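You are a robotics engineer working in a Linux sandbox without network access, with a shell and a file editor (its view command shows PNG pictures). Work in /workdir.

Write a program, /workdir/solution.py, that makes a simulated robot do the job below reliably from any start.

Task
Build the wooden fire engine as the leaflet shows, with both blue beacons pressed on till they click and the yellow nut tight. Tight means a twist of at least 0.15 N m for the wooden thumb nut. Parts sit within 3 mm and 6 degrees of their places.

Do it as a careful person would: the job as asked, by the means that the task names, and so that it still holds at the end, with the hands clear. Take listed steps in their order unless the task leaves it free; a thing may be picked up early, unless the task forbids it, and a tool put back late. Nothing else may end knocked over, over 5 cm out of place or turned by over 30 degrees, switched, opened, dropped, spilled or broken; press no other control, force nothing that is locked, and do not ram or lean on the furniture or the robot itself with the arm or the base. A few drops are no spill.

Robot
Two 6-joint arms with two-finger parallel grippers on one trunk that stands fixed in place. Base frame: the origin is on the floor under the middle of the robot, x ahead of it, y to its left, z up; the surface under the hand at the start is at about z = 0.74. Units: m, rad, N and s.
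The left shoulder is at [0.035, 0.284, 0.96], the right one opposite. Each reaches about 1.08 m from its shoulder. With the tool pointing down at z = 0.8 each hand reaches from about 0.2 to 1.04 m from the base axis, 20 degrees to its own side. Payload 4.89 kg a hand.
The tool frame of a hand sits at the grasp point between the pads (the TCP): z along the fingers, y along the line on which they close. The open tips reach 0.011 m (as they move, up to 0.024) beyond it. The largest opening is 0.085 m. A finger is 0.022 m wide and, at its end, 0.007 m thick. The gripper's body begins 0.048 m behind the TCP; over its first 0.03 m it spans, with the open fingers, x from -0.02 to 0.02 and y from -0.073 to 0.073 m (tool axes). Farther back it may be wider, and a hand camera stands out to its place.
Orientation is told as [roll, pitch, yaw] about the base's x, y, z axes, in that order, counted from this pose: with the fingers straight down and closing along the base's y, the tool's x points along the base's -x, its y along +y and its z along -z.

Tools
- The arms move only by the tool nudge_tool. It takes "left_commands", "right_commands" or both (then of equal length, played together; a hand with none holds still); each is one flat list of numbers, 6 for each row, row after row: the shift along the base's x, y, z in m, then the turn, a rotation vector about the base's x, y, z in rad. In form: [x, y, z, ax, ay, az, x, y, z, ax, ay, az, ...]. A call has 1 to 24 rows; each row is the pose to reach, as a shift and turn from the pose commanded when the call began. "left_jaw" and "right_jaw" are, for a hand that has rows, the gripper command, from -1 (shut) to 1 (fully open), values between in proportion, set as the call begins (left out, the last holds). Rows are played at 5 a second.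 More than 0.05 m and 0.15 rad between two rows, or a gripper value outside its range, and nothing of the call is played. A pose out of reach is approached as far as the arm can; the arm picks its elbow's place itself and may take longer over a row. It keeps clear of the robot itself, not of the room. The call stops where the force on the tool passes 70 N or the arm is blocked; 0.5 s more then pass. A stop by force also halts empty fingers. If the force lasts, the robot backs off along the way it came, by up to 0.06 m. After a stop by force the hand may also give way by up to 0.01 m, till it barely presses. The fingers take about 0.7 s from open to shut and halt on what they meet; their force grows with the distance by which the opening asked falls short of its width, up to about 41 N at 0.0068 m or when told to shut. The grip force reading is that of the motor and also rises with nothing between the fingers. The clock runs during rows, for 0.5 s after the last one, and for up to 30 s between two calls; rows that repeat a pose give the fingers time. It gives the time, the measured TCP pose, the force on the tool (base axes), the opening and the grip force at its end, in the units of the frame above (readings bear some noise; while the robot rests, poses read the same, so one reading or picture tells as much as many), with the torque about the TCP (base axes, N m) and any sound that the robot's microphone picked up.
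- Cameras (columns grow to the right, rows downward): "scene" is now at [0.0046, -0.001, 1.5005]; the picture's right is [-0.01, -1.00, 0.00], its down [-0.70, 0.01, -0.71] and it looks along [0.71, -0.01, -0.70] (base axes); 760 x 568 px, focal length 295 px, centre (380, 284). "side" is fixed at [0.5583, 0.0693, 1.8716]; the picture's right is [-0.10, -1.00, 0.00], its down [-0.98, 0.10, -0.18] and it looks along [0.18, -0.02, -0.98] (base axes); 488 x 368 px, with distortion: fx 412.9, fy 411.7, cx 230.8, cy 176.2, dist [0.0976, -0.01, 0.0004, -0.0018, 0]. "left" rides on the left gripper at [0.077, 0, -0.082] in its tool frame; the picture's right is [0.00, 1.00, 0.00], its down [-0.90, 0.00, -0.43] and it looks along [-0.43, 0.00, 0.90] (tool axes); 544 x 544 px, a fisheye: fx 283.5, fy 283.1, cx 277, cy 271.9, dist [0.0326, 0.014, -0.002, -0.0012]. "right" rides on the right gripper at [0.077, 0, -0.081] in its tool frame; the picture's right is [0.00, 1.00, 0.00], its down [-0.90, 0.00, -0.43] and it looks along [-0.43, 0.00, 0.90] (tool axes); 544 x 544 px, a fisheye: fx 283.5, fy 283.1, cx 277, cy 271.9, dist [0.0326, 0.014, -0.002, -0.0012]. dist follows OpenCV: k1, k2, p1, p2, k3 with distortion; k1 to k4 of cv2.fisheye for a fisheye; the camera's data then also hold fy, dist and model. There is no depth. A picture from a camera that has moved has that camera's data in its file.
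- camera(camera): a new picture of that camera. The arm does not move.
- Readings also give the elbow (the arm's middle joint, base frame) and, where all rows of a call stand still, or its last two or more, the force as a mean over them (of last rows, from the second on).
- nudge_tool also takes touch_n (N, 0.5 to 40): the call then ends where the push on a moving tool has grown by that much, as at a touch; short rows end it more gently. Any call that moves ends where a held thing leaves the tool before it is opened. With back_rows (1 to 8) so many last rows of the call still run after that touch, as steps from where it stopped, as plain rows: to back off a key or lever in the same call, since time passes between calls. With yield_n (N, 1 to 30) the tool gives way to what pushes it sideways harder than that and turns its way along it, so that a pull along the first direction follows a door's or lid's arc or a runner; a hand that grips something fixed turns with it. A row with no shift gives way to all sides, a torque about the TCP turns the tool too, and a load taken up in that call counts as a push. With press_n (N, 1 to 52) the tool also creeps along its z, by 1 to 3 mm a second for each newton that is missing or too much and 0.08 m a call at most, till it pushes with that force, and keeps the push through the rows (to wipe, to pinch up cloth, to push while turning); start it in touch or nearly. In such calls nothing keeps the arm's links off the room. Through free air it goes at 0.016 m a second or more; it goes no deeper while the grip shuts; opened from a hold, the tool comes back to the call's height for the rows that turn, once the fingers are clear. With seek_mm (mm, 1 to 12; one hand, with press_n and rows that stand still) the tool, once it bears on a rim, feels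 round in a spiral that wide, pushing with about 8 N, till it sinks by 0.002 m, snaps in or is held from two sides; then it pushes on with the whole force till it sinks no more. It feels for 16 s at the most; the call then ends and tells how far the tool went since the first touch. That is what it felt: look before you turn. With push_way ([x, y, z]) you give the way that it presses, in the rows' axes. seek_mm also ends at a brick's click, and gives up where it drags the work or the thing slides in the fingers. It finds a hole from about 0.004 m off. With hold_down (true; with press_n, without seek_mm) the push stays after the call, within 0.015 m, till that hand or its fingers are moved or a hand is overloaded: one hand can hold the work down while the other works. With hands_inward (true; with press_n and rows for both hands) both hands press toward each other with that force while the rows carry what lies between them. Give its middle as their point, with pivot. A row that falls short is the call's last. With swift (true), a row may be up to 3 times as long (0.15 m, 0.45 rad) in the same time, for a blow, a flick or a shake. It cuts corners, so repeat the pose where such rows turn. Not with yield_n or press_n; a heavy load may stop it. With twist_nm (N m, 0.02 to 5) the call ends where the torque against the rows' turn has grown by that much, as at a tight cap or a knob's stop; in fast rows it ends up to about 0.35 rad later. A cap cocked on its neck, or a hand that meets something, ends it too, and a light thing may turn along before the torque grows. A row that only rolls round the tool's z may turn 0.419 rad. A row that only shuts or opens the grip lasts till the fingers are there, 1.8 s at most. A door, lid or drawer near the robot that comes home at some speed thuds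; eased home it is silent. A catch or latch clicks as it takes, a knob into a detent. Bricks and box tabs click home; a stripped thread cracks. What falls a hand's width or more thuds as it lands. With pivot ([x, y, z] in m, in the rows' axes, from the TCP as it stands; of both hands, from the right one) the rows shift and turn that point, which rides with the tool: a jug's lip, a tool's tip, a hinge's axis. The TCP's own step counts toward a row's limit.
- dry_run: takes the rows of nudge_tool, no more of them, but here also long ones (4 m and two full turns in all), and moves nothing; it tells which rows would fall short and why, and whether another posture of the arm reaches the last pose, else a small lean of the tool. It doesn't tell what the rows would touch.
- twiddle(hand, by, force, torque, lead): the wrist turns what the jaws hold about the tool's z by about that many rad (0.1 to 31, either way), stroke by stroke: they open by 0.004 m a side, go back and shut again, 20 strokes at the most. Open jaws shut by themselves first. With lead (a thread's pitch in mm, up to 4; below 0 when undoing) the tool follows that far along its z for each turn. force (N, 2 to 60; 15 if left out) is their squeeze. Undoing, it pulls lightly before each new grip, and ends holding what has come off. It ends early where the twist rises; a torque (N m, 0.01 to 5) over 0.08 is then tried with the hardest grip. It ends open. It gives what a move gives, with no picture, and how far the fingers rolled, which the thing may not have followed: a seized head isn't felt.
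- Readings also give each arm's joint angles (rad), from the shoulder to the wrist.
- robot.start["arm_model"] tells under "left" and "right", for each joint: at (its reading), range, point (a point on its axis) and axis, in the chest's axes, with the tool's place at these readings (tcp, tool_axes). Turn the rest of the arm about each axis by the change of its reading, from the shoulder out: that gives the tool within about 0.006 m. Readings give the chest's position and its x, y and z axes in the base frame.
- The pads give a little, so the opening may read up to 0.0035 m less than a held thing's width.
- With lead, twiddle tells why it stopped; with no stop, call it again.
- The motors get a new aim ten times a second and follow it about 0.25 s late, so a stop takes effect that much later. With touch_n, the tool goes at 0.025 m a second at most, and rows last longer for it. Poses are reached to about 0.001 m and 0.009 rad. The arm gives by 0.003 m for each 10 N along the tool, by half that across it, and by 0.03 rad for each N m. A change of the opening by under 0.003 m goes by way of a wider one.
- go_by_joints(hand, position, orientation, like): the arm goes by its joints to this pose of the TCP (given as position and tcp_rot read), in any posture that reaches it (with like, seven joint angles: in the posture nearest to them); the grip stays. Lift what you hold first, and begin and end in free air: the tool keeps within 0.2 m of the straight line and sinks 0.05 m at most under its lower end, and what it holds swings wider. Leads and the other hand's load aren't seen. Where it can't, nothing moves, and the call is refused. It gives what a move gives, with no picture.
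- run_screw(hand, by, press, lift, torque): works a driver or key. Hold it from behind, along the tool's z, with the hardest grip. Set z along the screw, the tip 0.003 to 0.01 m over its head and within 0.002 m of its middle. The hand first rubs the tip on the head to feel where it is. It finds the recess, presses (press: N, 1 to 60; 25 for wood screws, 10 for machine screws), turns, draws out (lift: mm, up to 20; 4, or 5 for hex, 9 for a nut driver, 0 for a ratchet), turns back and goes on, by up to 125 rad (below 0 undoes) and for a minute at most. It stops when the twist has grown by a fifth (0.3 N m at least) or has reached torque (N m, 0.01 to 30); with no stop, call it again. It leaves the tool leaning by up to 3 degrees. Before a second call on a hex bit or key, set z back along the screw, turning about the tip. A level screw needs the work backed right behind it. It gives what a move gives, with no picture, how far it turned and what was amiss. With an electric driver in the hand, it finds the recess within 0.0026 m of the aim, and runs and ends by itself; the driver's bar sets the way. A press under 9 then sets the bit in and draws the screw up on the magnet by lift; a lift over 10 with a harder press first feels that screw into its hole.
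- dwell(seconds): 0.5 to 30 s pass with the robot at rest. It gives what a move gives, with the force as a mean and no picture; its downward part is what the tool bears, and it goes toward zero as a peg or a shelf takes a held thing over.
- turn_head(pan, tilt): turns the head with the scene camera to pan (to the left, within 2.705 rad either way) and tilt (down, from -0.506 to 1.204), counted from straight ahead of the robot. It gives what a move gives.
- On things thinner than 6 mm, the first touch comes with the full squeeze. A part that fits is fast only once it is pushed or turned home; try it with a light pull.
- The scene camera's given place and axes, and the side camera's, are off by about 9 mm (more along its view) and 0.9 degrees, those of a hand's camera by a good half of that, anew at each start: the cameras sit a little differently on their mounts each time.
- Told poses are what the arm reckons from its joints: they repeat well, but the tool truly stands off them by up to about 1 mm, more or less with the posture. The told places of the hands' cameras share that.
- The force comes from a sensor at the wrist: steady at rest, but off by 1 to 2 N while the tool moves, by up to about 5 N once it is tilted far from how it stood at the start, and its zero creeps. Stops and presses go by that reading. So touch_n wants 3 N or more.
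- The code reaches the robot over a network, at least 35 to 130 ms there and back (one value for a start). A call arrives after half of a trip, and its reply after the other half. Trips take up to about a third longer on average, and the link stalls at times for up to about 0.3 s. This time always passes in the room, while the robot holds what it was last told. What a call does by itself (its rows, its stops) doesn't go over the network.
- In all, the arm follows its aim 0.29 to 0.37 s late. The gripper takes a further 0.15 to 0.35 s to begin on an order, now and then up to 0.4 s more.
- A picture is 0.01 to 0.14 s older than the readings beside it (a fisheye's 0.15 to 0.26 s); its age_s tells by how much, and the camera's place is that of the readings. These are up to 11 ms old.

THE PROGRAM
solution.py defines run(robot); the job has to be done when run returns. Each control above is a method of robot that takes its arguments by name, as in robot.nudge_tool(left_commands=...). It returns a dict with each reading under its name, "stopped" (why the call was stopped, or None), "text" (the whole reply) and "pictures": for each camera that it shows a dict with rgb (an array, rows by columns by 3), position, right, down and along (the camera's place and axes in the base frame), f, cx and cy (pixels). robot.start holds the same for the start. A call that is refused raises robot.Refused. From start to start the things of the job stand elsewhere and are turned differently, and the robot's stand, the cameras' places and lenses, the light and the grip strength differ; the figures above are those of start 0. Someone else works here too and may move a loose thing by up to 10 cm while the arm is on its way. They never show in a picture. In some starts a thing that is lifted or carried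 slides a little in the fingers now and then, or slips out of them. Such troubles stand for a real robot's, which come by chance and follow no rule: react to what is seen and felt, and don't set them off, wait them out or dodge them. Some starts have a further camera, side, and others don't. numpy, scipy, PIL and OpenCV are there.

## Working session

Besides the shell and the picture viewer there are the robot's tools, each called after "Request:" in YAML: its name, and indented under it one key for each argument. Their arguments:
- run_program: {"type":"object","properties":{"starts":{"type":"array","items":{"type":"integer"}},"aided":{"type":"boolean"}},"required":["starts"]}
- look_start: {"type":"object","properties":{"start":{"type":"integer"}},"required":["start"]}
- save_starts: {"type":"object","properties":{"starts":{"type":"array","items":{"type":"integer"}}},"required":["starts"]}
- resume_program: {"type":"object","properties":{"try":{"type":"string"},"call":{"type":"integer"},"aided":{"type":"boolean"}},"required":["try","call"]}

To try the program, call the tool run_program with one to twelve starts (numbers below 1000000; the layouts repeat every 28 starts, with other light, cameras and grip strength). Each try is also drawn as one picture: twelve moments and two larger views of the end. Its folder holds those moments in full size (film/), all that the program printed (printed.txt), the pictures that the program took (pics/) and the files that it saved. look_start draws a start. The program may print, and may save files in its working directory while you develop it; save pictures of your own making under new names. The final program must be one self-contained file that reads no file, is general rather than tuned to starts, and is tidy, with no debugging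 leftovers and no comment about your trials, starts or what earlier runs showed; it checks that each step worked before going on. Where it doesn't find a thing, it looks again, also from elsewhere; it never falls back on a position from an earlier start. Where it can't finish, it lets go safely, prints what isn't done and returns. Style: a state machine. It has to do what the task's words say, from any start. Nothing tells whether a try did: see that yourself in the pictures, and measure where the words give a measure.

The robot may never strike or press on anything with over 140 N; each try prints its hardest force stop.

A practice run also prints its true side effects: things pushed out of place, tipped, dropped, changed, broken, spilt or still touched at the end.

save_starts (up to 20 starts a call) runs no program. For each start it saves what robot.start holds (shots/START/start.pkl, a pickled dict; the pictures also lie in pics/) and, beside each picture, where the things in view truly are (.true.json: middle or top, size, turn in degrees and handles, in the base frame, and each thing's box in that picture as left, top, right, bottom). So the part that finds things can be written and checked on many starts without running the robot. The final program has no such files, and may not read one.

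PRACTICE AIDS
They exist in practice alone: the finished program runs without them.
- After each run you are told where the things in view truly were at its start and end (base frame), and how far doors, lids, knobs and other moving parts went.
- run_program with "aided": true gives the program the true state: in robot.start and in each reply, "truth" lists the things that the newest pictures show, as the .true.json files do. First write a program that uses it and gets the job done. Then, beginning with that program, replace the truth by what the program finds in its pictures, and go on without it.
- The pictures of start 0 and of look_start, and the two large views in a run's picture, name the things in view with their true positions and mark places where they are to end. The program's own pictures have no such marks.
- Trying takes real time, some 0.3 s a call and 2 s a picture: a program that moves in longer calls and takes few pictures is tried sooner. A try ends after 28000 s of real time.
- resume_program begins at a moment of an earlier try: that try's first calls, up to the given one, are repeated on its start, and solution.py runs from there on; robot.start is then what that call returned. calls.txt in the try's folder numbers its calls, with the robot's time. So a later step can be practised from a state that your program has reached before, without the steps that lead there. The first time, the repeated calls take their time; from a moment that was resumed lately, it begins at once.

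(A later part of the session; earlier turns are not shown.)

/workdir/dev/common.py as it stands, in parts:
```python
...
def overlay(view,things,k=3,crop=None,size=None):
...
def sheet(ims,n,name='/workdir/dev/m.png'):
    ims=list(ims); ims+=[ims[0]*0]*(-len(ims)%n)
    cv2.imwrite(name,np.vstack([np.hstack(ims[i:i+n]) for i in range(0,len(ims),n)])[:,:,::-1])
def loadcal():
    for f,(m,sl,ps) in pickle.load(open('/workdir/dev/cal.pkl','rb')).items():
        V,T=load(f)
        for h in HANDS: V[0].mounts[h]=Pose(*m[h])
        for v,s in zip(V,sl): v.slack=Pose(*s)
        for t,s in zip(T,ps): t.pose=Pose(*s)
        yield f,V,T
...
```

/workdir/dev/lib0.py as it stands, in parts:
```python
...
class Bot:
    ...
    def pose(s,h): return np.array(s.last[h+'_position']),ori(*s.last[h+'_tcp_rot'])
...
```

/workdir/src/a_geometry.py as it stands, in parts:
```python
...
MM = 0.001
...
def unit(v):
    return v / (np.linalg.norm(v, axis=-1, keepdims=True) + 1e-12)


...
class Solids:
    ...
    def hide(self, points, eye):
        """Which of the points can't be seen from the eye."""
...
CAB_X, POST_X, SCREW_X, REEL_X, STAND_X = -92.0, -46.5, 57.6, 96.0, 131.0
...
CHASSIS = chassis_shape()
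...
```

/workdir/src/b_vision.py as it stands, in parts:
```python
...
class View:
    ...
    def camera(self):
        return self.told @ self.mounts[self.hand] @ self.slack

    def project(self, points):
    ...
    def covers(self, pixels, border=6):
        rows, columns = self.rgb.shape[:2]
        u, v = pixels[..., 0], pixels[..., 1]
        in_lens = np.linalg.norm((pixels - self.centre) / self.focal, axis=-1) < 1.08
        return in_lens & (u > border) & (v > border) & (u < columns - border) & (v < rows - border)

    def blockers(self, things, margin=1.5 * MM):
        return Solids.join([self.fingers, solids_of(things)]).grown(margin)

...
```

```bash
cd /workdir && cat src/d_planner.py src/e_rig.py
```

```text
# ------------------------------------------------------------------------------------------------ the arms

DOWN = np.diag([-1.0, 1.0, -1.0])  # the tool's axes at no roll, pitch and yaw
MOST_STRETCH, MOST_ROLL = 0.808, 2.98


def posture(hand, p, R):
    """For tool poses: the distance from the shoulder to the wrist, and the angles of the first and the last joint."""
    side, z = SIDE[hand], R[..., 2]
    wrist = p - 0.242 * z - (0.06, 0.42 * side, 0.96)
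    bearing = np.arctan2(wrist[..., 1], wrist[..., 0]) + side * np.arcsin(0.134 / np.hypot(wrist[..., 0], wrist[..., 1]))
    out = np.stack([np.cos(bearing), np.sin(bearing), 0 * bearing], -1)
    fifth = unit(np.cross(z, np.cross(UP, out)))
    wrist = wrist - 0.1 * fifth
    roll = np.arctan2((np.cross(fifth, R[..., 0]) * z).sum(-1), -(fifth * R[..., 0]).sum(-1))
    return np.hypot((wrist * out).sum(-1), wrist[..., 2]), -side * bearing, side * roll


def in_reach(hand, p, R):
    """Whether the arm gets to the tool poses and stays clear of the other, parked one."""
    stretch, _, roll = posture(hand, p, R)
    own_side = SIDE[hand] * (p - 0.242 * R[..., 2])[..., 1] > -0.27
    return (stretch < MOST_STRETCH) & (stretch > 0.3) & (np.abs(roll) < MOST_ROLL) & own_side


def tool_axes(tilt_x, tilt_y, yaw):
    return rotation([tilt_x, tilt_y, 0]) @ spin(yaw) @ DOWN


def attitude(hand, pose):
    """The inverse of tool_axes, with the yaw counted as the last joint has to go."""
    axis = np.cross(-UP, pose.R[:, 2])
    tilt = unit(axis) * np.arctan2(np.linalg.norm(axis), -pose.R[2, 2])
    _, first, last = posture(hand, pose.p, pose.R)
    near = SIDE[hand] * (last - first)
    return np.r_[tilt[:2], near + wrap(Pose(R=rotation(-tilt) @ pose.R @ DOWN).yaw - near)]


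def between(hand, start, end, pace=0.04, turn_pace=0.12):
    """Tool poses on the straight way from start (left out) to end that keep within the last joint's range."""
    a, b = attitude(hand, start), attitude(hand, end)
    count = int(max(np.linalg.norm(end.p - start.p) / pace, np.linalg.norm(b - a) / turn_pace)) + 1
    return [Pose(start.p + f * (end.p - start.p), tool_axes(*(a + f * (b - a)))) for f in np.arange(1, count + 1) / count]


# -------------------------------------------------------------------------------------------------- planning

ROOMY, TIGHT = 9 * MM, 1.5 * MM  # a gap that is as good as any, and the least that is tried


class Space:
    """The things that stand in the way, as a cloud of points."""

    def __init__(self, things):
        self.points = np.vstack([np.zeros((0, 3))] + [thing.pose(thing.shape.cloud) for thing in things])

    def gap(self, solids, pose, shifts=np.zeros((1, 3)), enough=ROOMY):
        """The least gap round the solids at the pose, over all the shifts."""
        low, high = solids.at(pose).bounds()
        low, high = low + shifts.min(0) - enough, high + shifts.max(0) + enough
        near = self.points[((self.points > low) & (self.points < high)).all(1)]
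        return solids.gap(pose.inverse()((near - shifts[:, None]).reshape(-1, 3)), enough)


def along(way, spacing=0.012):
    return np.linspace(np.zeros(3), way, int(np.linalg.norm(way) / spacing) + 2)


Grasp = namedtuple("Grasp", "tool width cost")   # tool: its pose in the part's frame
Transfer = namedtuple("Transfer", "hand grasp source goal opening slide cost")


@functools.lru_cache(maxsize=None)
def grasps(shape):
    """The ways to hold a part by two opposite sides, leaving out those that its symmetry repeats."""
    length, breadth, height = shape.size
    pad = np.array(list(itertools.product(np.linspace(-0.01, 0.01, 6), [0], np.linspace(-0.037, -0.001, 19))))
    floors = {FIGURE: (0.012, 0.028)}.get(shape, (0.0022,) if height < 0.022 else (height - 0.022, height - 0.013))
    found = []
    for quarter in range({1: 4, 2: 2}.get(shape.turns, 1)):
        width, face = (length, breadth) if quarter % 2 == 0 else (breadth, length)
        if width > 0.08:
            continue
        offsets = [0] if shape.turns in (0, 6) else [o for o in (0, -.01, .01, -.02, .02, -.04, .04) if abs(o) < face / 2 - .007]
        for lean, floor, offset in itertools.product(range(-35, 56, 5), floors, offsets):
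            axes = rotation([0, np.radians(lean), 0]) @ DOWN
            tip = UP * (floor + 0.011 * abs(axes[2, 0]))
            patch = tip + pad @ axes.T
            tip[0] = offset - patch[patch[:, 2] < height, 0].mean()
            tool = Pose(R=spin((quarter + 1) * np.pi / 2)) @ Pose(tip - tip_reach(width) * axes[:, 2], axes)
            body = gripper_solids(width + 0.008)
            if body.at(tool).bounds()[0][2] > TIGHT and body.gap(tool.inverse()(shape.cloud), ROOMY) > 3 * MM:
                awkward = ((lean - 12) / 22) ** 2 + (offset / 0.014) ** 2 + 0.4 * (floor > floors[0])
                found.append(Grasp(tool, width, awkward))
    return found


def symmetries(shape):
    count = shape.turns or 24
    return [Pose(R=spin(2 * np.pi * k / count)) for k in range(count)]


def crampedness(gap):
    return np.inf if gap < TIGHT else 4 * ((ROOMY - gap) / (ROOMY - TIGHT)) ** 2


def way_out(thing, space):
    """The shortest level shift after which the thing can be lifted freely, or None."""
    solids, pose = thing.shape.solids, thing.pose
    now = space.gap(solids, pose, enough=3 * MM)
    for length in (0, 0.004, 0.008, 0.014, 0.022, 0.032, 0.045, 0.06):
        ways = [spin(k * np.pi / 12)[:, 0] * length for k in range(24 if length else 1)]
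        gaps = [space.gap(solids, pose.shifted(way), along(UP * 0.05)) for way in ways]
        for k in np.argsort(gaps)[::-1]:
            if gaps[k] > 3 * MM and space.gap(solids, pose, along(ways[k], 0.004)) > now - 0.5 * MM:
                return ways[k]
    return None


def plan_transfer(thing, goals, sink, space, hands=HANDS, surcharge=None, most=14.0):
    """The best way to take the thing to one of the goal poses, coming down by sink at the last; or None."""
    slide_out = way_out(thing, space)
    if slide_out is None or not goals:
        return None
    options = list(itertools.product(hands, grasps(thing.shape)))
    sources = [thing.pose @ turn for turn in symmetries(thing.shape)]

    def first_costs(poses, rise):
        """Infinite where an option is out of reach at a pose; and the last joint's angles."""
        p, R = np.array([pose.p for pose in poses]), np.array([pose.R for pose in poses])
        costs, rolls = [], []
        for hand in hands:
            tool_p = p + np.einsum("nij,gj->gni", R, [grasp.tool.p for grasp in grasps(thing.shape)])
            tool_R = np.einsum("nij,gjk->gnik", R, [grasp.tool.R for grasp in grasps(thing.shape)])
            good = (np.abs(tool_R[..., 2, 1]) < 0.1) & (tool_R[..., 2, 2] < -0.5)
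            good &= in_reach(hand, tool_p, tool_R) & in_reach(hand, tool_p + UP * rise, tool_R)
            stretch, _, roll = posture(hand, tool_p + UP * rise, tool_R)
            costs.append(np.where(good, ramp(stretch, 0.79, 0.81) + 2 * ramp(np.abs(roll), 2.85, 3.0), np.inf))
            rolls.append(roll)
        return np.vstack(costs), np.vstack(rolls)

    @functools.lru_cache(maxsize=None)
    def picking(grasp, k):
        tool, shut = sources[k] @ grasp.tool, gripper_solids(grasp.width)
        if shut.at(tool).bounds()[0][2] < TABLE + TIGHT:
            return np.inf, 0
        least = space.gap(shut, tool, np.vstack([along(slide_out), slide_out + along(UP * 0.04)]))
        best = (np.inf, 0)
        for spare, cost in ((0.016, 0), (0.011, 0.2), (0.007, 0.7)) if least > TIGHT else ():
            opening = min(grasp.width + spare, 0.085)
            if cost < best[0]:
                gap = space.gap(gripper_solids(opening), tool, along(UP * 0.04, 0.02))
                best = min(best, (cost + crampedness(min(gap, least)), opening))
        return best

    @functools.lru_cache(maxsize=None)
    def placing(grasp, k):
        tool, body = goals[k] @ grasp.tool, gripper_solids(min(grasp.width + LET_GO, 0.085))
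        if space.gap(body, tool) < TIGHT:
            return np.inf
        return crampedness(space.gap(body, tool.raised(4 * MM), along(UP * sink, 0.02)))

    (pick, pick_roll), (place, place_roll) = first_costs(sources, 0.08), first_costs(goals, sink + 0.02)
    place = place + (0 if surcharge is None else surcharge)
    base = (np.array([grasp.cost for _, grasp in options])[:, None, None]
            + 0.2 * np.abs(pick_roll[:, :, None] - place_roll[:, None]))
    tried = set()
    while True:
        total = base + pick[:, :, None] + place[:, None]
        o, i, j = np.unravel_index(total.argmin(), total.shape)
        hand, grasp = options[o]
        if total[o, i, j] > most:
            return None
        if ("pick", o, i) not in tried:
            tried.add(("pick", o, i))
            pick[o, i] += picking(grasp, i)[0]
        elif ("place", o, j) not in tried:
            tried.add(("place", o, j))
            place[o, j] += placing(grasp, j)
        else:
            return Transfer(hand, grasp, sources[i], goals[j], picking(grasp, i)[1], slide_out, total[o, i, j])


def route(hand, start, end, body, space):
    """Tool poses that lead up from start, over everything and down to end; or None.

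    body is what rides with the tool. Where turning on the spot is cramped, the way bends toward the robot.
    """
    ways = itertools.product(np.arange(0, 0.3, 0.02), (0, 0.06, 0.14))
    for rise, pull in sorted(ways, key=sum):
        z = min(start.p[2], end.p[2]) + rise
        tops = [pose.raised(max(z - pose.p[2], 0)) for pose in (start, end)]
        stops = [tops[0], *(top.shifted([-pull, 0, 0]) for top in tops if pull), tops[1]]
        level = [pose for a, b in zip(stops, stops[1:]) for pose in between(hand, a, b)]
        if all(posture(hand, pose.p, pose.R)[0] < MOST_STRETCH + 0.006 and body.at(pose).bounds()[0][2] > TABLE + 0.012
               and space.gap(body, pose, enough=0.014) >= 0.014 for pose in level):
            return between(hand, start, tops[0]) + level + between(hand, tops[1], end)
    return None


LET_GO = 0.008  # by how much the fingers open to let go of a part

Step = namedtuple("Step", "shape seat sink")


def leaflet_step(shape, x, y, z, entry):
    """A part, its seat on the chassis and the height at which it first meets its dowel or hole, in mm."""
    return Step(shape, Pose(np.array([x, y, z]) * MM), (entry - z) * MM)


STEPS = (leaflet_step(CAB, CAB_X - 20, 0, BED, 121),
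         leaflet_step(FIGURE, CAB_X - 36, 0, BED, 62),
         leaflet_step(WALL, CAB_X, 0, 62, 121),
         leaflet_step(ROOF, CAB_X - 11, 0, 100, 121),
         leaflet_step(BEACON, CAB_X, 16, 111, 121),
         leaflet_step(BEACON, CAB_X, -16, 111, 121),
         leaflet_step(TANK, POST_X + 18, 0, BED, 108),
         leaflet_step(LOCKER, SCREW_X - 18, 0, BED, 119),
         leaflet_step(DECK, POST_X + 52, 0, 72, 119),
         leaflet_step(REST, POST_X, 0, 82, 108),
         leaflet_step(RING, SCREW_X, 0, 82, 119),
         leaflet_step(LADDER, POST_X + 52, 0, 96, 119),
         leaflet_step(NUT, SCREW_X, 0, 108, 119),
         leaflet_step(REEL, REEL_X, 0, BED, 66),
         leaflet_step(FIGURE, STAND_X, 0, 28, BED))
# ------------------------------------------------------------------------------------------------- the robot

class Rig:
    """The robot's controls, in terms of poses."""

    def __init__(self, robot):
        self.robot, self.state = robot, robot.start
        self.mounts = {hand: Pose() for hand in HANDS}

    def tool(self, hand):
        turn = Rotation.from_euler("xyz", self.state[hand + "_tcp_rot"]).as_matrix()
        return Pose(self.state[hand + "_position"], turn @ DOWN)

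    def width(self, hand):
        return self.state[hand + "_width"]

    def force(self, hand):
        return np.array(self.state[hand + "_contact_force"])

    def torque(self, hand):
        return np.array(self.state[hand + "_ft_torque"])

    def play(self, hand, poses, width=None, **options):
        """Runs through the tool poses, and returns why it stopped short or None."""
        if width is not None:
            options[hand + "_jaw"] = float(np.clip(width / 0.0425 - 1, -1, 1))
        for k in range(0, len(poses), 24):
            rows = np.array([self.tool(hand).step_to(pose) for pose in poses[k:k + 24]])
            rows[:, :3] = rows[:, :3].round(3)  # the arm takes its aim in whole mm
            self.state = self.robot.nudge_tool(**{hand + "_commands": rows.ravel().tolist()}, **options)
            if self.state["stopped"]:
                break
        return self.state["stopped"]

    def move(self, hand, pose, pace=0.04, rest=0, **options):
        """Goes straight to the pose, by pace a row, and rests there for some rows."""
        return self.play(hand, between(hand, self.tool(hand), pose, pace) + [pose] * rest, **options)

    def stay(self, hand, rows, **options):
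        return self.play(hand, [self.tool(hand)] * rows, **options)

    def look(self, hand):
        picture = self.robot.camera(camera=hand)["pictures"][hand]
        return View(picture, hand, self.tool(hand), self.width(hand), self.mounts)
```

```bash
cd /workdir && cat dev/x1.py dev/harness.py dev/common.py dev/show.py dev/ov.py dev/plan.py
```

```text
def survey(rig):
    V = []
    park = lambda h: Pose([0.5, 0.5 * SIDE[h], 1.08], DOWN)
    rig.move('right', park('right'))
    for h in HANDS:
        sg = SIDE[h]
        for x, y, z, lean, yaw in ((.76, .52, 1, 0, 0), (.78, .30, .99, 0, 1.1), (.80, .10, 1, 0, -.2), (.86, .24, .99, 0, -1.57), (.88, .08, 1, .3, -2.9), (.96, .32, 1, .35, -2.8), (.97, .56, 1, .35, -2.6)):
            rig.move(h, Pose([x, y * sg, z], tool_axes(0, -lean, yaw * sg)), rest=2); V.append(rig.look(h))
        if h == 'left':
            ch = find_large(Plan(V, [], cell=5 * MM), CHASSIS, 3); c = ch.pose.p
        for dx, dy, lean, yaw in ((-.01, .12, .3, -3.0), (0, .1, .3, -1.57), (-.02, .1, .2, 0)):
            rig.move(h, Pose([c[0] + dx, c[1] + dy * sg, 0.92], tool_axes(-.4 * lean * sg, -lean, yaw * sg)), rest=2); V.append(rig.look(h))
        rig.move(h, park(h))
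    calibrate(V, ch)
    plan = Plan(V, [ch], np.array([[ch.pose.p[0], -.78], [1.36, .78]]), cell=5 * MM)
    fix = [t for t in (find_large(plan, LEAFLET, 6), find_large(plan, CARTON, 8)) if t]
    loose = find_parts(V, list(STOCK), [ch] + fix)
    adjust(V, [ch] + loose, (4, 2.5, 2))
    print(len(loose), [(t.shape.name, t.pose.p) for t in fix])
    return ch, fix, loose


def bring(rig, ch, fix, loose, done, st):
    goals = [ch.pose @ st.seat @ t for t in symmetries(st.shape)]
    R = [(plan_transfer(t, goals, st.sink, Space([ch] + fix + done + [o for o in loose if o is not t])), t) for t in loose if t.shape is st.shape]
    job, part = min([x for x in R if x[0]], key=lambda x: x[0].cost)
    h = job.hand; others = [ch] + fix + done + [o for o in loose if o is not part]; space = Space(others)
    seat = ch.pose.inverse() @ job.goal
    log('=====', st.shape.name, h, job.cost, 'lean', np.degrees(np.arcsin(job.grasp.tool.R[2, 0])))
    if rig.tool(OTHER[h]).p[0] > .55:
        rig.move(OTHER[h], rig.tool(OTHER[h]).shifted([-.03, 0, .04])); rig.move(OTHER[h], Pose([0.5, -0.5 * SIDE[h], 1.08], DOWN))
    part.pose = job.source
    pick = part.pose @ job.grasp.tool
    way = route(h, rig.tool(h), pick.raised(part.shape.size[2] + 0.025), gripper_solids(0.085), Space(others + [part]))
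    rig.play(h, way + way[-1:] * 2, width=0.085)
    v = rig.look(h); old = part.pose
    fit([v], part, others, stiffness((20, 20, .3), (.1, .1, 20 if part.shape.turns else .1)))
    keep(v, 'hover', part, others); log('refit', old.step_to(part.pose) * 1000, rate([v], part, others), rate([v], Thing(part.shape, about_turn(part)), others))
    pick = part.pose @ job.grasp.tool
    rig.move(h, pick.raised(part.shape.size[2] + .02), rest=3, width=job.opening)
    rig.move(h, pick, 0.004, touch_n=4)
    rig.stay(h, 5, width=0)
    held = rig.tool(h).inverse() @ part.pose
    nominal = job.grasp.tool.inverse(); d = nominal.step_to(held); log('held-nominal', d * 1000)
    held = nominal = nominal.nudged(d * (1, 0, 1, 0, 1, 0))
    if job.slide.any(): rig.move(h, pick.shifted(job.slide + UP * .001), 0.005)
    rig.move(h, pick.shifted(job.slide + UP * .03), 0.01, rest=2)

    def see(rest):
        nonlocal held
        v = rig.look(h); part.pose = rig.tool(h) @ held
        fit([v], part, rest, stiffness((.1, .06, .03), (.03, .1, .03), v.tool.R), anchor=v.tool @ nominal)
        new = v.tool.inverse() @ part.pose
        log('  in hand', held.step_to(new) * 1000, 'vs nominal', nominal.step_to(new) * 1000, '%.2f' % rate([v], part, rest)); held = new; keep(v, 'held', part, rest)
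        return v
    see(others)
    body = Solids.join([gripper_solids(job.grasp.width), part.shape.solids.at(held)])
    way = route(h, rig.tool(h), job.goal.raised(st.sink + .005) @ held.inverse(), body, space)
    rig.play(h, way + way[-1:] * 2)
    for k in range(3):
        v = see(others); old = ch.pose
        fit([v], ch, [part] + done + [o for o in loose if o is not part], stiffness((5, 5, 1), (.2, .2, 3)))
        for t in done: t.pose = ch.pose @ old.inverse() @ t.pose
        want = (ch.pose @ seat).raised(st.sink + .004)
        e = part.pose.step_to(want)
        log('  chassis', old.step_to(ch.pose) * 1000, 'z %.4f' % ch.pose.p[2], 'err', e * 1000)
        if k and np.hypot(*e[:2]) < .0006: break
        rig.move(h, want @ held.inverse(), rest=2)
    depth = lambda: ((ch.pose @ seat).inverse() @ rig.tool(h) @ held).p * 1000
    if not rig.move(h, rig.tool(h).raised(-.010), 0.001, touch_n=3) or (st.shape not in (NUT, BEACON) and not rig.move(h, rig.tool(h).raised(-.005), 0.001, touch_n=6)):
        log('  entered', depth())
        rig.move(h, rig.tool(h).raised(-depth()[2] / 1000 - .008), 0.002, touch_n=4)
    log('  depth', depth()); rig.stay(h, 2); log('  depth', depth()); see(others); log('  depth', depth())
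    print(st.shape.name, depth(), SPY.n)
    return job, part, held, seat, depth


def run(robot):
    Spy(robot, 175)
    rig, ch, fix, loose, done = undump('/workdir/runs/009_start26/at_6_175.pkl')
    for k, st in list(enumerate(STEPS[:13]))[len(done):]:
        dump((rig, ch, fix, loose, done), 'at_%d_%d.pkl' % (k, SPY.n))
        job, part, held, seat, depth = bring(rig, ch, fix, loose, done, st); h = job.hand
        if st.shape is NUT:
            dump((rig, ch, fix, loose, done, job, part, held, seat), 'nut_%d.pkl' % SPY.n); return
        if st.shape is BEACON:
            for n in (6, 10, 15, 20, 26, 32):
                rig.stay(h, 6, press_n=n, push_way=[0, 0, -1]); log('  depth', depth())
                if 'click' in rig.state['text']: log(rig.state['text']); break
        elif depth()[2] > 4: return
        rig.stay(h, 4, width=job.grasp.width + LET_GO)
        rig.move(h, rig.tool(h).raised(st.sink + .03), 0.015, rest=2)
        loose.remove(part); part.pose = ch.pose @ seat
        v = rig.look(h); t = Thing(part.shape, part.pose); fit([v], t, [ch] + done + loose, stiffness(3, 3))
        log('  seen', part.pose.step_to(t.pose) * 1000, '%.2f' % rate([v], t, [ch] + done + loose))
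        log([(t['name'], t['centre'], t['yaw'], t['foot_top_z']) for t in SPY.truth if np.linalg.norm(t['centre'] - part.middle) < .012 or 'chassis' in t['name']])
        keep(v, 'built', part, [ch] + done + loose); done.append(part)


# ---- development harness
import pickle, time, os, sys
np.set_printoptions(precision=2, suppress=True, linewidth=200)
SHAPES = {s.name: s for s in (*STOCK, CHASSIS, LEAFLET, CARTON)}


class Spy:
    """Counts and logs the calls."""
    def __init__(self, robot, n=0):
        self.r, self.n, self.start, self.Refused, self.truth = robot, n, robot.start, robot.Refused, robot.start.get('truth')
        self.f = open('log.txt', 'w'); self.pics = 0
        global SPY; SPY = self
    def __getattr__(self, name):
        def call(**kw):
            r = getattr(self.r, name)(**kw); self.n += 1
            if r.get('truth'): self.truth = r['truth']
            if name == 'camera':
                self.pics += 1; log('#%d camera %s' % (self.n, kw['camera'])); return r
            hs = [h for h in HANDS if h + '_commands' in kw or kw.get('hand') == h] or HANDS
            extra = {k: v for k, v in r.items() if not k.startswith(('left', 'right', 'chest', 'head', 'stopped')) and k not in ('text', 'clock', 'truth', 'pictures', 'stopped')}
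            for h in hs:
                log('#%d %.1f %s rows%d' % (self.n, r['clock'], h[0], len(kw.get(h + '_commands', [])) // 6), {k: (round(v, 3) if isinstance(v, float) else v) for k, v in kw.items() if 'commands' not in k} or '',
                    r[h + '_position'], r[h + '_tcp_rot'], 'F', r[h + '_contact_force'], 'T', r[h + '_ft_torque'], 'w', r[h + '_width'], r[h + '_gripper_force'], (r['stopped'] or '')[:75], extra or '')
            return r
        return call


def log(*a):
    print(*a, file=SPY.f, flush=True)


class Pk(pickle.Pickler):
    def persistent_id(self, o):
        if isinstance(o, Shape): return ('s', o.name)
        if isinstance(o, Spy): return ('r', '')
        if isinstance(o, type) and globals().get(o.__name__) is o and o.__module__ == Pose.__module__: return ('c', o.__name__)


class Up(pickle.Unpickler):
    def persistent_load(self, k):
        return SHAPES[k[1]] if k[0] == 's' else globals().get('SPY') if k[0] == 'r' else globals()[k[1]]


def dump(o, f):
    with open(f, 'wb') as g: Pk(g).dump(o)


def undump(f):
    return Up(open(f, 'rb')).load()


def keep(view, tag, thing, others):
    import copy
    v = copy.copy(view); v.rgb = cv2.imencode('.png', view.rgb)[1]
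    os.makedirs('views', exist_ok=True)
    dump((v, thing, others), 'views/%03d_%s_%s.pkl' % (SPY.n, tag, thing.shape.name.split()[-1]))
import glob,pickle,time,os,sys
for f in sorted(glob.glob('/workdir/src/[a-y]_*.py')): exec(compile(open(f).read(),f,'exec'))
np.set_printoptions(precision=2,suppress=True,linewidth=200)
NAMES={'fire engine chassis':CHASSIS,'cab block':CAB,'cab wall':WALL,'cab roof':ROOF,'firefighter figure':FIGURE,'water tank block':TANK,'locker block':LOCKER,'deck board':DECK,'ladder rest':REST,'turntable ring':RING,'toy ladder':LADDER,'hose reel':REEL,'blue beacon':BEACON,'wooden thumb nut':NUT}
def truth(T):
    out=[]
    for t in T:
        s=NAMES[t['name']]; P=Pose([*t['centre'][:2],TABLE],spin(np.radians(t['yaw'])))
        if s is CHASSIS: P=P@Pose([0.0035,0,0])
        out.append(Thing(s,P))
    return out
def load(f):
    S=pickle.load(open(f,'rb')); T=S[0]['truth'] if '004' not in f else S[-1]['truth']
    m={h:Pose() for h in HANDS}; V=[]
    for s in S:
        if s['tag']=='leaf': continue
        h=s['cam']; L=s['last']
        tool=Pose(L[h+'_position'],Rotation.from_euler('xyz',L[h+'_tcp_rot']).as_matrix()@np.diag([-1.,1,-1]))
        v=View(s['pic'],h,tool,L[h+'_width'],m); v.tag=s['tag']; V.append(v)
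    return V,truth(T)
def overlay(view,things,k=3,crop=None,size=None):
    im=cv2.resize(view.rgb,None,fx=k,fy=k,interpolation=cv2.INTER_CUBIC)
    for t in things:
        tr=view.trace(t,view.blockers([o for o in things if o is not t],0.0005))
        for u in tr.pixels: cv2.circle(im,tuple(np.round(((u+.5)*k-.5)*16).astype(int).tolist()),16,(0,255,0),-1,cv2.LINE_AA,4)
    if crop is not None:
        u=(view.project(crop[0])+.5)*k; r=int(crop[1]*283/np.linalg.norm(crop[0]-view.camera.p)*k)
        im=cv2.getRectSubPix(im,(2*r,2*r),(float(u[0]),float(u[1])))
    return cv2.resize(im,(size,size),interpolation=cv2.INTER_AREA) if size else im
def sheet(ims,n,name='/workdir/dev/m.png'):
    ims=list(ims); ims+=[ims[0]*0]*(-len(ims)%n)
    cv2.imwrite(name,np.vstack([np.hstack(ims[i:i+n]) for i in range(0,len(ims),n)])[:,:,::-1])
def loadcal():
    for f,(m,sl,ps) in pickle.load(open('/workdir/dev/cal.pkl','rb')).items():
        V,T=load(f)
        for h in HANDS: V[0].mounts[h]=Pose(*m[h])
        for v,s in zip(V,sl): v.slack=Pose(*s)
        for t,s in zip(T,ps): t.pose=Pose(*s)
        yield f,V,T
def layout(s):
    import json
    T={}
    for c in ['scene','side','left','right']:
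        try: d=json.load(open(f'/workdir/shots/{s}/pics/000_{c}.true.json'))
        except: continue
        for t in d['things']: T[(t['name'],tuple(t['centre']))]=t
    T=truth(T.values()); ch=[t for t in T if t.shape is CHASSIS][0]
    loose=[t for t in T if t is not ch]
    x=max([1.02]+[t.pose.p[0]+t.shape.size[:2].max()/2+.005 for t in loose if abs(t.pose.p[1]-ch.pose.p[1])<.23])
    return ch,loose,[Thing(LEAFLET,Pose([x,ch.pose.p[1],TABLE]))]
def lean_of(g): return int(round(np.degrees(np.arcsin(g.tool.R[2,0]))))
exec(open('/workdir/dev/harness.py').read())
def kept(pat):
    for f in sorted(glob.glob('/workdir/runs/'+pat+'*.pkl')):
        v,t,o=undump(f); v.rgb=cv2.imdecode(v.rgb,1); yield f[14:],v,t,o
import sys,cv2,numpy as np,glob,re
d=glob.glob('/workdir/runs/'+sys.argv[1])[0]; ims=[]
calls=re.findall(r'#(\d+) camera',open(d+'/log.txt').read())
files=sorted((f for f in glob.glob(d+'/pics/*.png') if '/000_' not in f),key=lambda f:int(f.split('/')[-1].split('_')[0]))
F=dict(zip(calls,files[-len(calls):]))
crop=len(sys.argv)>3
for n in sys.argv[2].split(','):
    im=cv2.imread(F[n])
    if crop: im=cv2.resize(im[170:490,115:435],(544,544),interpolation=cv2.INTER_CUBIC)
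    cv2.putText(im,n,(5,25),0,0.9,(0,255,0),2); ims.append(im)
k=min(3,len(ims)); ims+=[ims[0]*0]*(-len(ims)%k)
cv2.imwrite('/workdir/dev/m.png',np.vstack([np.hstack(ims[i:i+k]) for i in range(0,len(ims),k)]))
from common import *
ims=[]
for pat in sys.argv[2:]:
    for f,v,t,o in kept(pat):
        im=overlay(v,[t]+o,4,(t.middle,float(sys.argv[1])),700); cv2.putText(im,f,(5,25),0,0.7,(255,255,0),2); ims.append(im)
sheet(ims[:6],2 if len(ims)<5 else 3)
from common import *
print({s.name:len(grasps(s)) for s in set(STOCK)})
for s in range(28):
    ch,loose,fix=layout(s); done=[]; out=[]; t0=time.time()
    for st in STEPS:
        goals=[ch.pose@st.seat@t for t in symmetries(st.shape)]; R=[]
        for t in loose:
            if t.shape is st.shape:
                r=plan_transfer(t,goals,st.sink,Space([ch]+fix+done+[o for o in loose if o is not t])); R.append((r.cost if r else 99,r,t))
        if not R: out.append('?'); continue
        c,r,t=min(R,key=lambda x:x[0])
        out.append('%s:%s'%(st.shape.name[-4:],'NONE' if r is None else '%s%d/%.1f%s'%(r.hand[0],lean_of(r.grasp),c,'S' if r.slide.any() else '')))
        loose.remove(t); done.append(Thing(st.shape,goals[0]))
    print(s,'%.0fs'%(time.time()-t0),' '.join(out),flush=True)
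```

```bash
cd /workdir && export OMP_NUM_THREADS=1 && cat runs/012_start26/log.txt | cut -c1-260 | tail -45; ls runs/012_start26 runs/0{08,09,12}*/views; cd dev && python show.py '012*' 183,186,194,206,209,213 2>&1 | tail -3
```

```text
#189 369.1 r rows11 {'touch_n': 3} [0.8665, 0.0523, 0.8836] [-0.003, 0.435, -1.573] F [-0.8, -0.7, 0.7] T [-0.02, 0.06, -0.02] w 0.0562 23.7 stopped in row 10 (right hand): the force on the tool changed by as much as 
#190 371.1 r rows6 {'touch_n': 6} [0.8666, 0.0517, 0.8785] [-0.005, 0.434, -1.573] F [-1.5, -0.9, 0.5] T [0.0, 0.16, 0.05] w 0.0562 24.4  
  entered [ 0.14  0.66 64.56]
#191 376.6 r rows24 {'touch_n': 4} [0.8664, 0.0517, 0.832] [-0.002, 0.435, -1.572] F [-0.1, 0.0, 0.4] T [-0.09, 0.05, 0.01] w 0.0562 23.8  
#192 379.6 r rows13 {'touch_n': 4} [0.8666, 0.0523, 0.8132] [0.0, 0.433, -1.571] F [-0.7, -0.6, 2.0] T [-0.09, -0.05, -0.02] w 0.0562 23.8 stopped in row 12 (right hand): the force on the tool changed by as much as 
  depth [ 0.49  0.5  -0.74]
#193 380.8 r rows2  [0.8666, 0.0523, 0.8133] [-0.002, 0.433, -1.571] F [0.2, -0.6, 1.2] T [-0.06, 0.04, 0.0] w 0.0562 24.0  
  depth [ 0.49  0.57 -0.64]
#194 camera right
  in hand [-0.   -0.   -0.    0.01 -0.03 -0.04] vs nominal [-0.2  -0.01 -0.01  0.01  2.27 -0.06] 0.20
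  depth [ 0.49  0.57 -0.64]
#195 382.9 r rows4 {'right_jaw': 0.506} [0.8666, 0.0523, 0.8133] [-0.002, 0.435, -1.571] F [0.0, -1.2, 0.8] T [0.08, 0.02, -0.03] w 0.0647 0.0  
#196 385.5 r rows9  [0.8667, 0.0521, 0.9154] [-0.002, 0.433, -1.571] F [0.6, -0.5, 0.1] T [0.02, 0.09, -0.01] w 0.0647 0.0  
#197 camera right
  seen [  1.48   0.75  -0.2   37.71 -10.21   4.29] 0.89
[('fire engine chassis', [0.866, 0.03, 0.808], -90.0, [0.756, 0.861]), ('water tank block', [0.867, 0.054, 0.794], -90.0, [0.776, 0.812])]
===== locker right 0.19785432215699228 lean 14.999999999999998
#198 390.2 r rows17 {'right_jaw': 1.0} [0.7677, -0.418, 0.8374] [0.0, 0.256, -2.628] F [-0.2, 0.0, 0.7] T [-0.03, 0.02, 0.0] w 0.085 0.2  
#199 camera right
refit [ 0.01  0.58 -0.08  0.17 -0.29 -0.04] 0.8553855302629687 0.855213872771615
#200 392.0 r rows4 {'right_jaw': 0.694} [0.7676, -0.418, 0.8325] [0.005, 0.265, -2.627] F [0.2, 0.8, 0.9] T [-0.13, 0.08, -0.01] w 0.0725 0.1  
#201 395.7 r rows15 {'touch_n': 4} [0.7676, -0.4178, 0.7761] [-0.005, 0.262, -2.623] F [-0.3, 0.3, 1.1] T [-0.08, 0.02, 0.0] w 0.0725 0.1  
#202 397.9 r rows5 {'right_jaw': -1.0} [0.7676, -0.4179, 0.7762] [-0.005, 0.26, -2.623] F [-0.5, -0.1, 0.6] T [-0.02, -0.03, 0.0] w 0.0562 23.7  
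held-nominal [ 0.36  0.08  0.07 -6.44  1.9   1.51]
#203 399.9 r rows6  [0.7671, -0.4176, 0.8064] [0.007, 0.265, -2.62] F [-0.1, 0.8, -1.0] T [-0.13, 0.0, -0.04] w 0.0562 24.1  
#204 camera right
  in hand [-0.06  0.17 -0.01  0.3   0.87  0.24] vs nominal [-0.06  0.17 -0.01  0.3   0.87  0.24] 0.70
#205 404.6 r rows18  [0.8677, -0.016, 0.9002] [-0.005, 0.26, -1.581] F [0.3, -0.1, -0.6] T [-0.03, 0.06, -0.02] w 0.0562 24.0  
#206 camera right
  in hand [-0.32 -0.15 -0.01 -0.25  1.44 -0.26] vs nominal [-0.38  0.02 -0.02  0.06  2.31 -0.02] 0.22
  chassis [ 0.49 -0.36 -0.23  0.76  0.13  1.15] z 0.7403 err [-0.22  0.44 -0.9   1.69 -4.84  5.84]
#207 406.1 r rows3  [0.8677, -0.0159, 0.8991] [0.003, 0.26, -1.571] F [0.2, -0.1, 0.2] T [-0.05, 0.05, -0.02] w 0.0562 23.4  
#208 camera right
  in hand [ 0.26 -0.02  0.02 -0.07 -1.44  0.02] vs nominal [-0.12 -0.01 -0.01 -0.01  0.87 -0.  ] 0.14
  chassis [ 0.2  -0.02 -0.05  1.09 -0.51  2.64] z 0.7402 err [-0.17  0.02  0.06  4.26  2.45  0.58]
#209 408.6 r rows11 {'touch_n': 3} [0.8676, -0.016, 0.8953] [0.003, 0.26, -1.571] F [-0.1, -0.2, 1.3] T [-0.05, -0.01, -0.03] w 0.0562 23.6 stopped in row 9 (right hand): the force on the tool changed by as much as  
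#210 410.6 r rows6 {'touch_n': 6} [0.8676, -0.016, 0.8936] [0.005, 0.258, -1.571] F [0.5, 0.5, 5.2] T [-0.18, 0.17, 0.01] w 0.0562 23.5  
  entered [ 0.23 -0.17 81.44]
#211 412.9 r rows24 {'touch_n': 4} [0.8674, -0.0159, 0.8787] [0.003, 0.262, -1.571] F [0.1, 0.0, 0.6] T [0.01, 0.12, 0.01] w 0.0562 23.6 stopped in row 9 (right hand): the force on the tool changed by as much as  
  depth [ 0.4   0.1  66.55]
#212 414.1 r rows2  [0.8674, -0.0159, 0.8788] [0.003, 0.262, -1.571] F [0.4, 0.0, -0.6] T [-0.01, 0.13, 0.0] w 0.0562 23.7  
  depth [ 0.4   0.1  66.65]
#213 camera right
  in hand [ 0.1   0.01  0.    0.03 -0.68 -0.  ] vs nominal [-0.01  0.01 -0.    0.02  0.18 -0.  ] 0.05
  depth [ 0.5   0.09 66.67]
runs/008_start26/views:
110_held_roof.pkl
112_held_roof.pkl
114_held_roof.pkl
117_held_roof.pkl

runs/009_start26/views:
105_hover_roof.pkl
110_held_roof.pkl
112_held_roof.pkl
114_held_roof.pkl
119_held_roof.pkl
122_built_roof.pkl
125_hover_beacon.pkl
130_held_beacon.pkl
132_held_beacon.pkl
134_held_beacon.pkl
136_held_beacon.pkl
140_held_beacon.pkl
149_built_beacon.pkl
151_hover_beacon.pkl
156_held_beacon.pkl
158_held_beacon.pkl
160_held_beacon.pkl
162_held_beacon.pkl
166_held_beacon.pkl
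175_built_beacon.pkl

runs/012_start26:
at_6_175.pkl
at_7_197.pkl
calls.txt
film
film.png
log.txt
pics
printed.txt
solution.py
views

runs/012_start26/views:
179_hover_tank.pkl
184_held_tank.pkl
186_held_tank.pkl
188_held_tank.pkl
194_held_tank.pkl
197_built_tank.pkl
199_hover_locker.pkl
204_held_locker.pkl
206_held_locker.pkl
208_held_locker.pkl
213_held_locker.pkl
    im=cv2.imread(F[n])
                  ~^^^
KeyError: '183'
```

View /workdir/dev/leaf0.png

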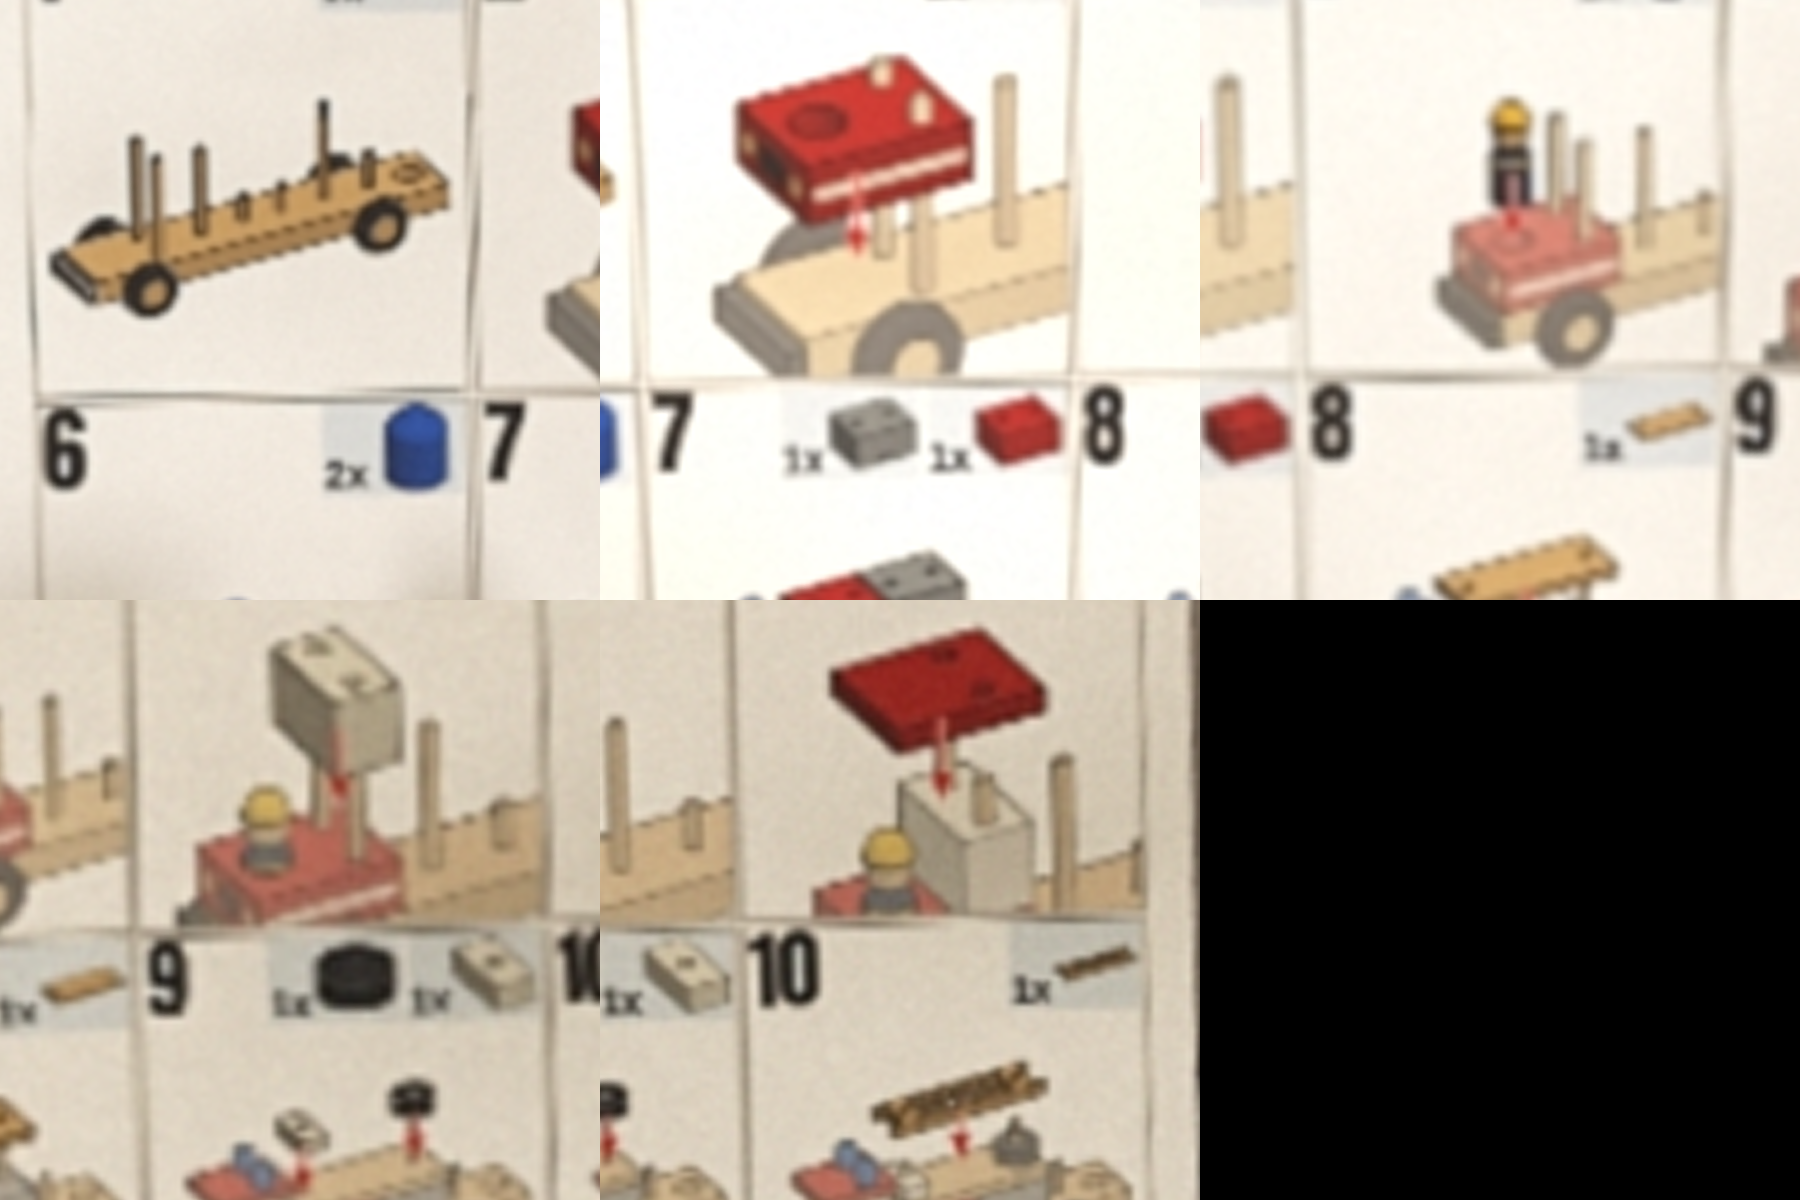

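```bash
cd /workdir/dev && export OMP_NUM_THREADS=1 && python show.py '012*' 184,188,197,199,208,213
```

```text
(no output)
```

View /workdir/dev/m.png

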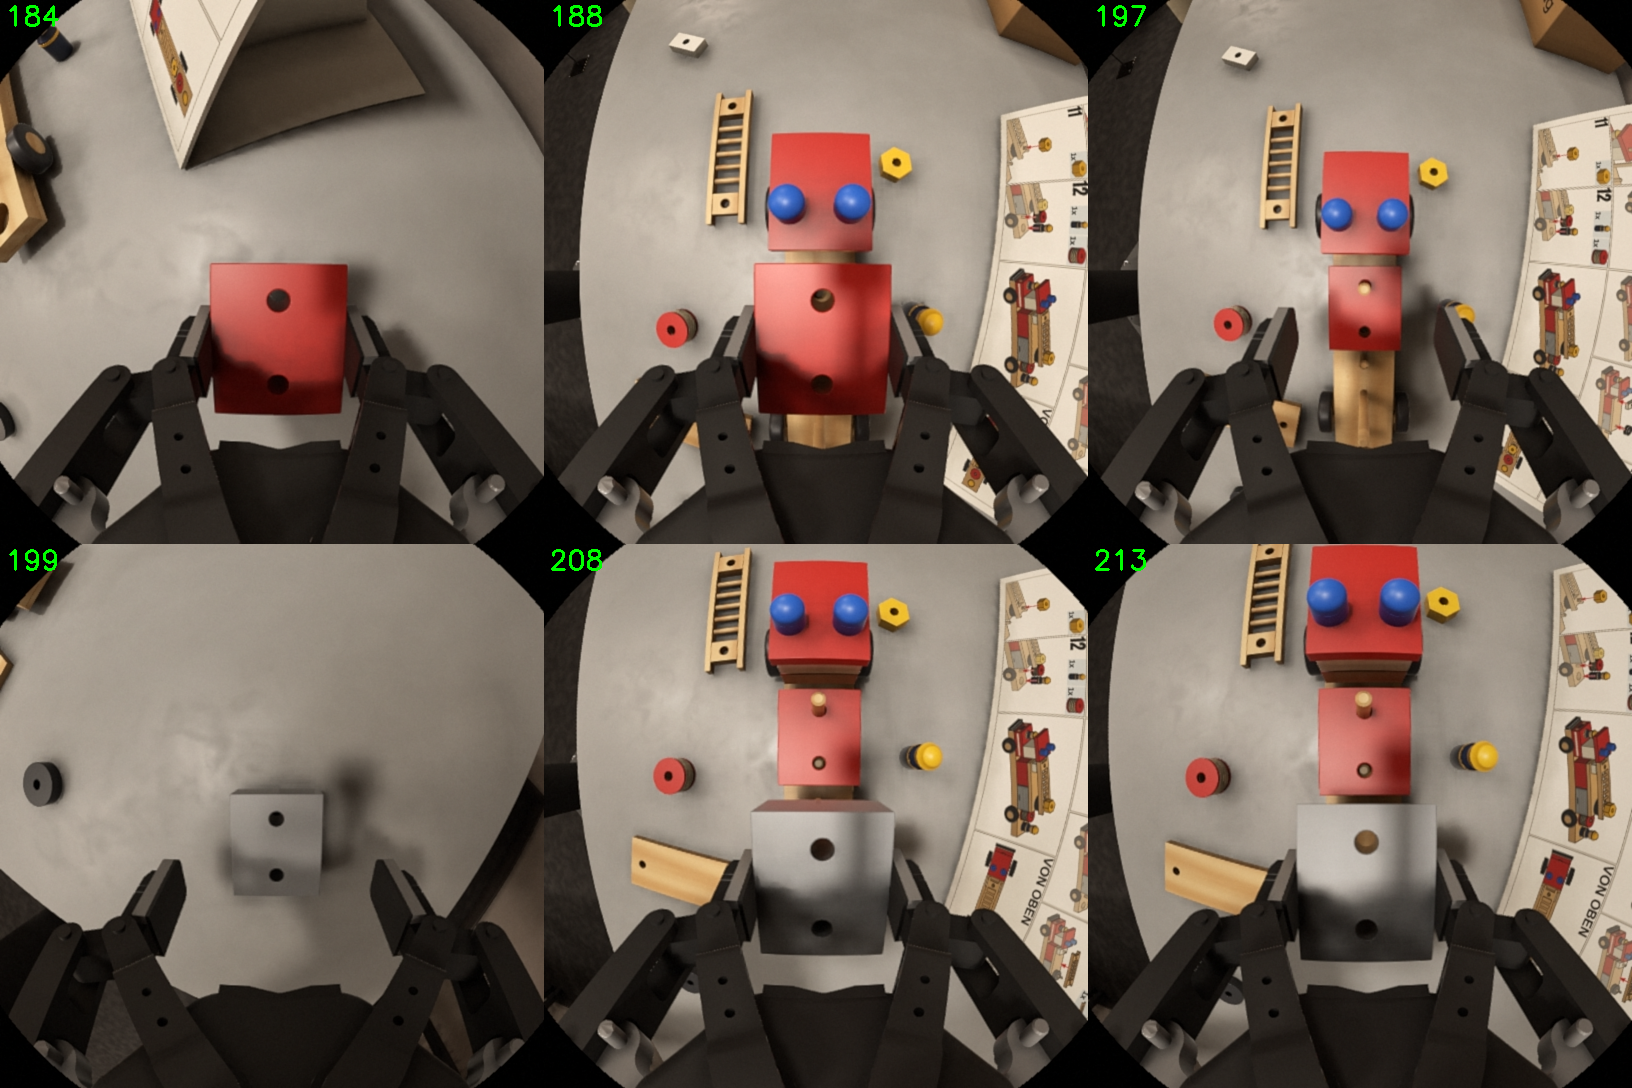

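```bash
cd /workdir/dev && export OMP_NUM_THREADS=1 && cat > t.py <<'E'
from common import *
C=[]
for f,V,T in loadcal():
    ch=[t for t in T if t.shape is CHASSIS][0]
    for v in V:
        for nm,q in (('screw',(SCREW_X,0,112)),('post',(POST_X,0,102)),('cab',(CAB_X,16,114))):
            p=ch.pose(np.array(q)*MM); d=v.camera.p-p
            if v.covers(v.project(p),30) and not v.blockers([]).hide(p[None],v.camera.p)[0]:
                C.append((nm,np.linalg.norm(d)/np.hypot(*unit(d)[:2]),v,ch,p))
ims=[]
for nm,k in (('screw',6),('post',3),('cab',3)):
    for _,d,v,ch,p in sorted([c for c in C if c[0]==nm],key=lambda c:c[1])[:k]:
        ims.append(overlay(v,[ch],8,(p,0.018),400))
sheet(ims,4)
E
python t.py
```

```text
Traceback (most recent call last):
  File "/workdir/dev/t.py", line 3, in <module>
    for f,V,T in loadcal():
                 ~~~~~~~^^
  File "/workdir/dev/common.py", line 35, in loadcal
    V,T=load(f)
        ~~~~^^^
  File "/workdir/dev/common.py", line 13, in load
    S=pickle.load(open(f,'rb')); T=S[0]['truth'] if '004' not in f else S[-1]['truth']
                  ~~~~^^^^^^^^
FileNotFoundError: [Errno 2] No such file or directory: 'runs/004_start0/shots.pkl'
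```

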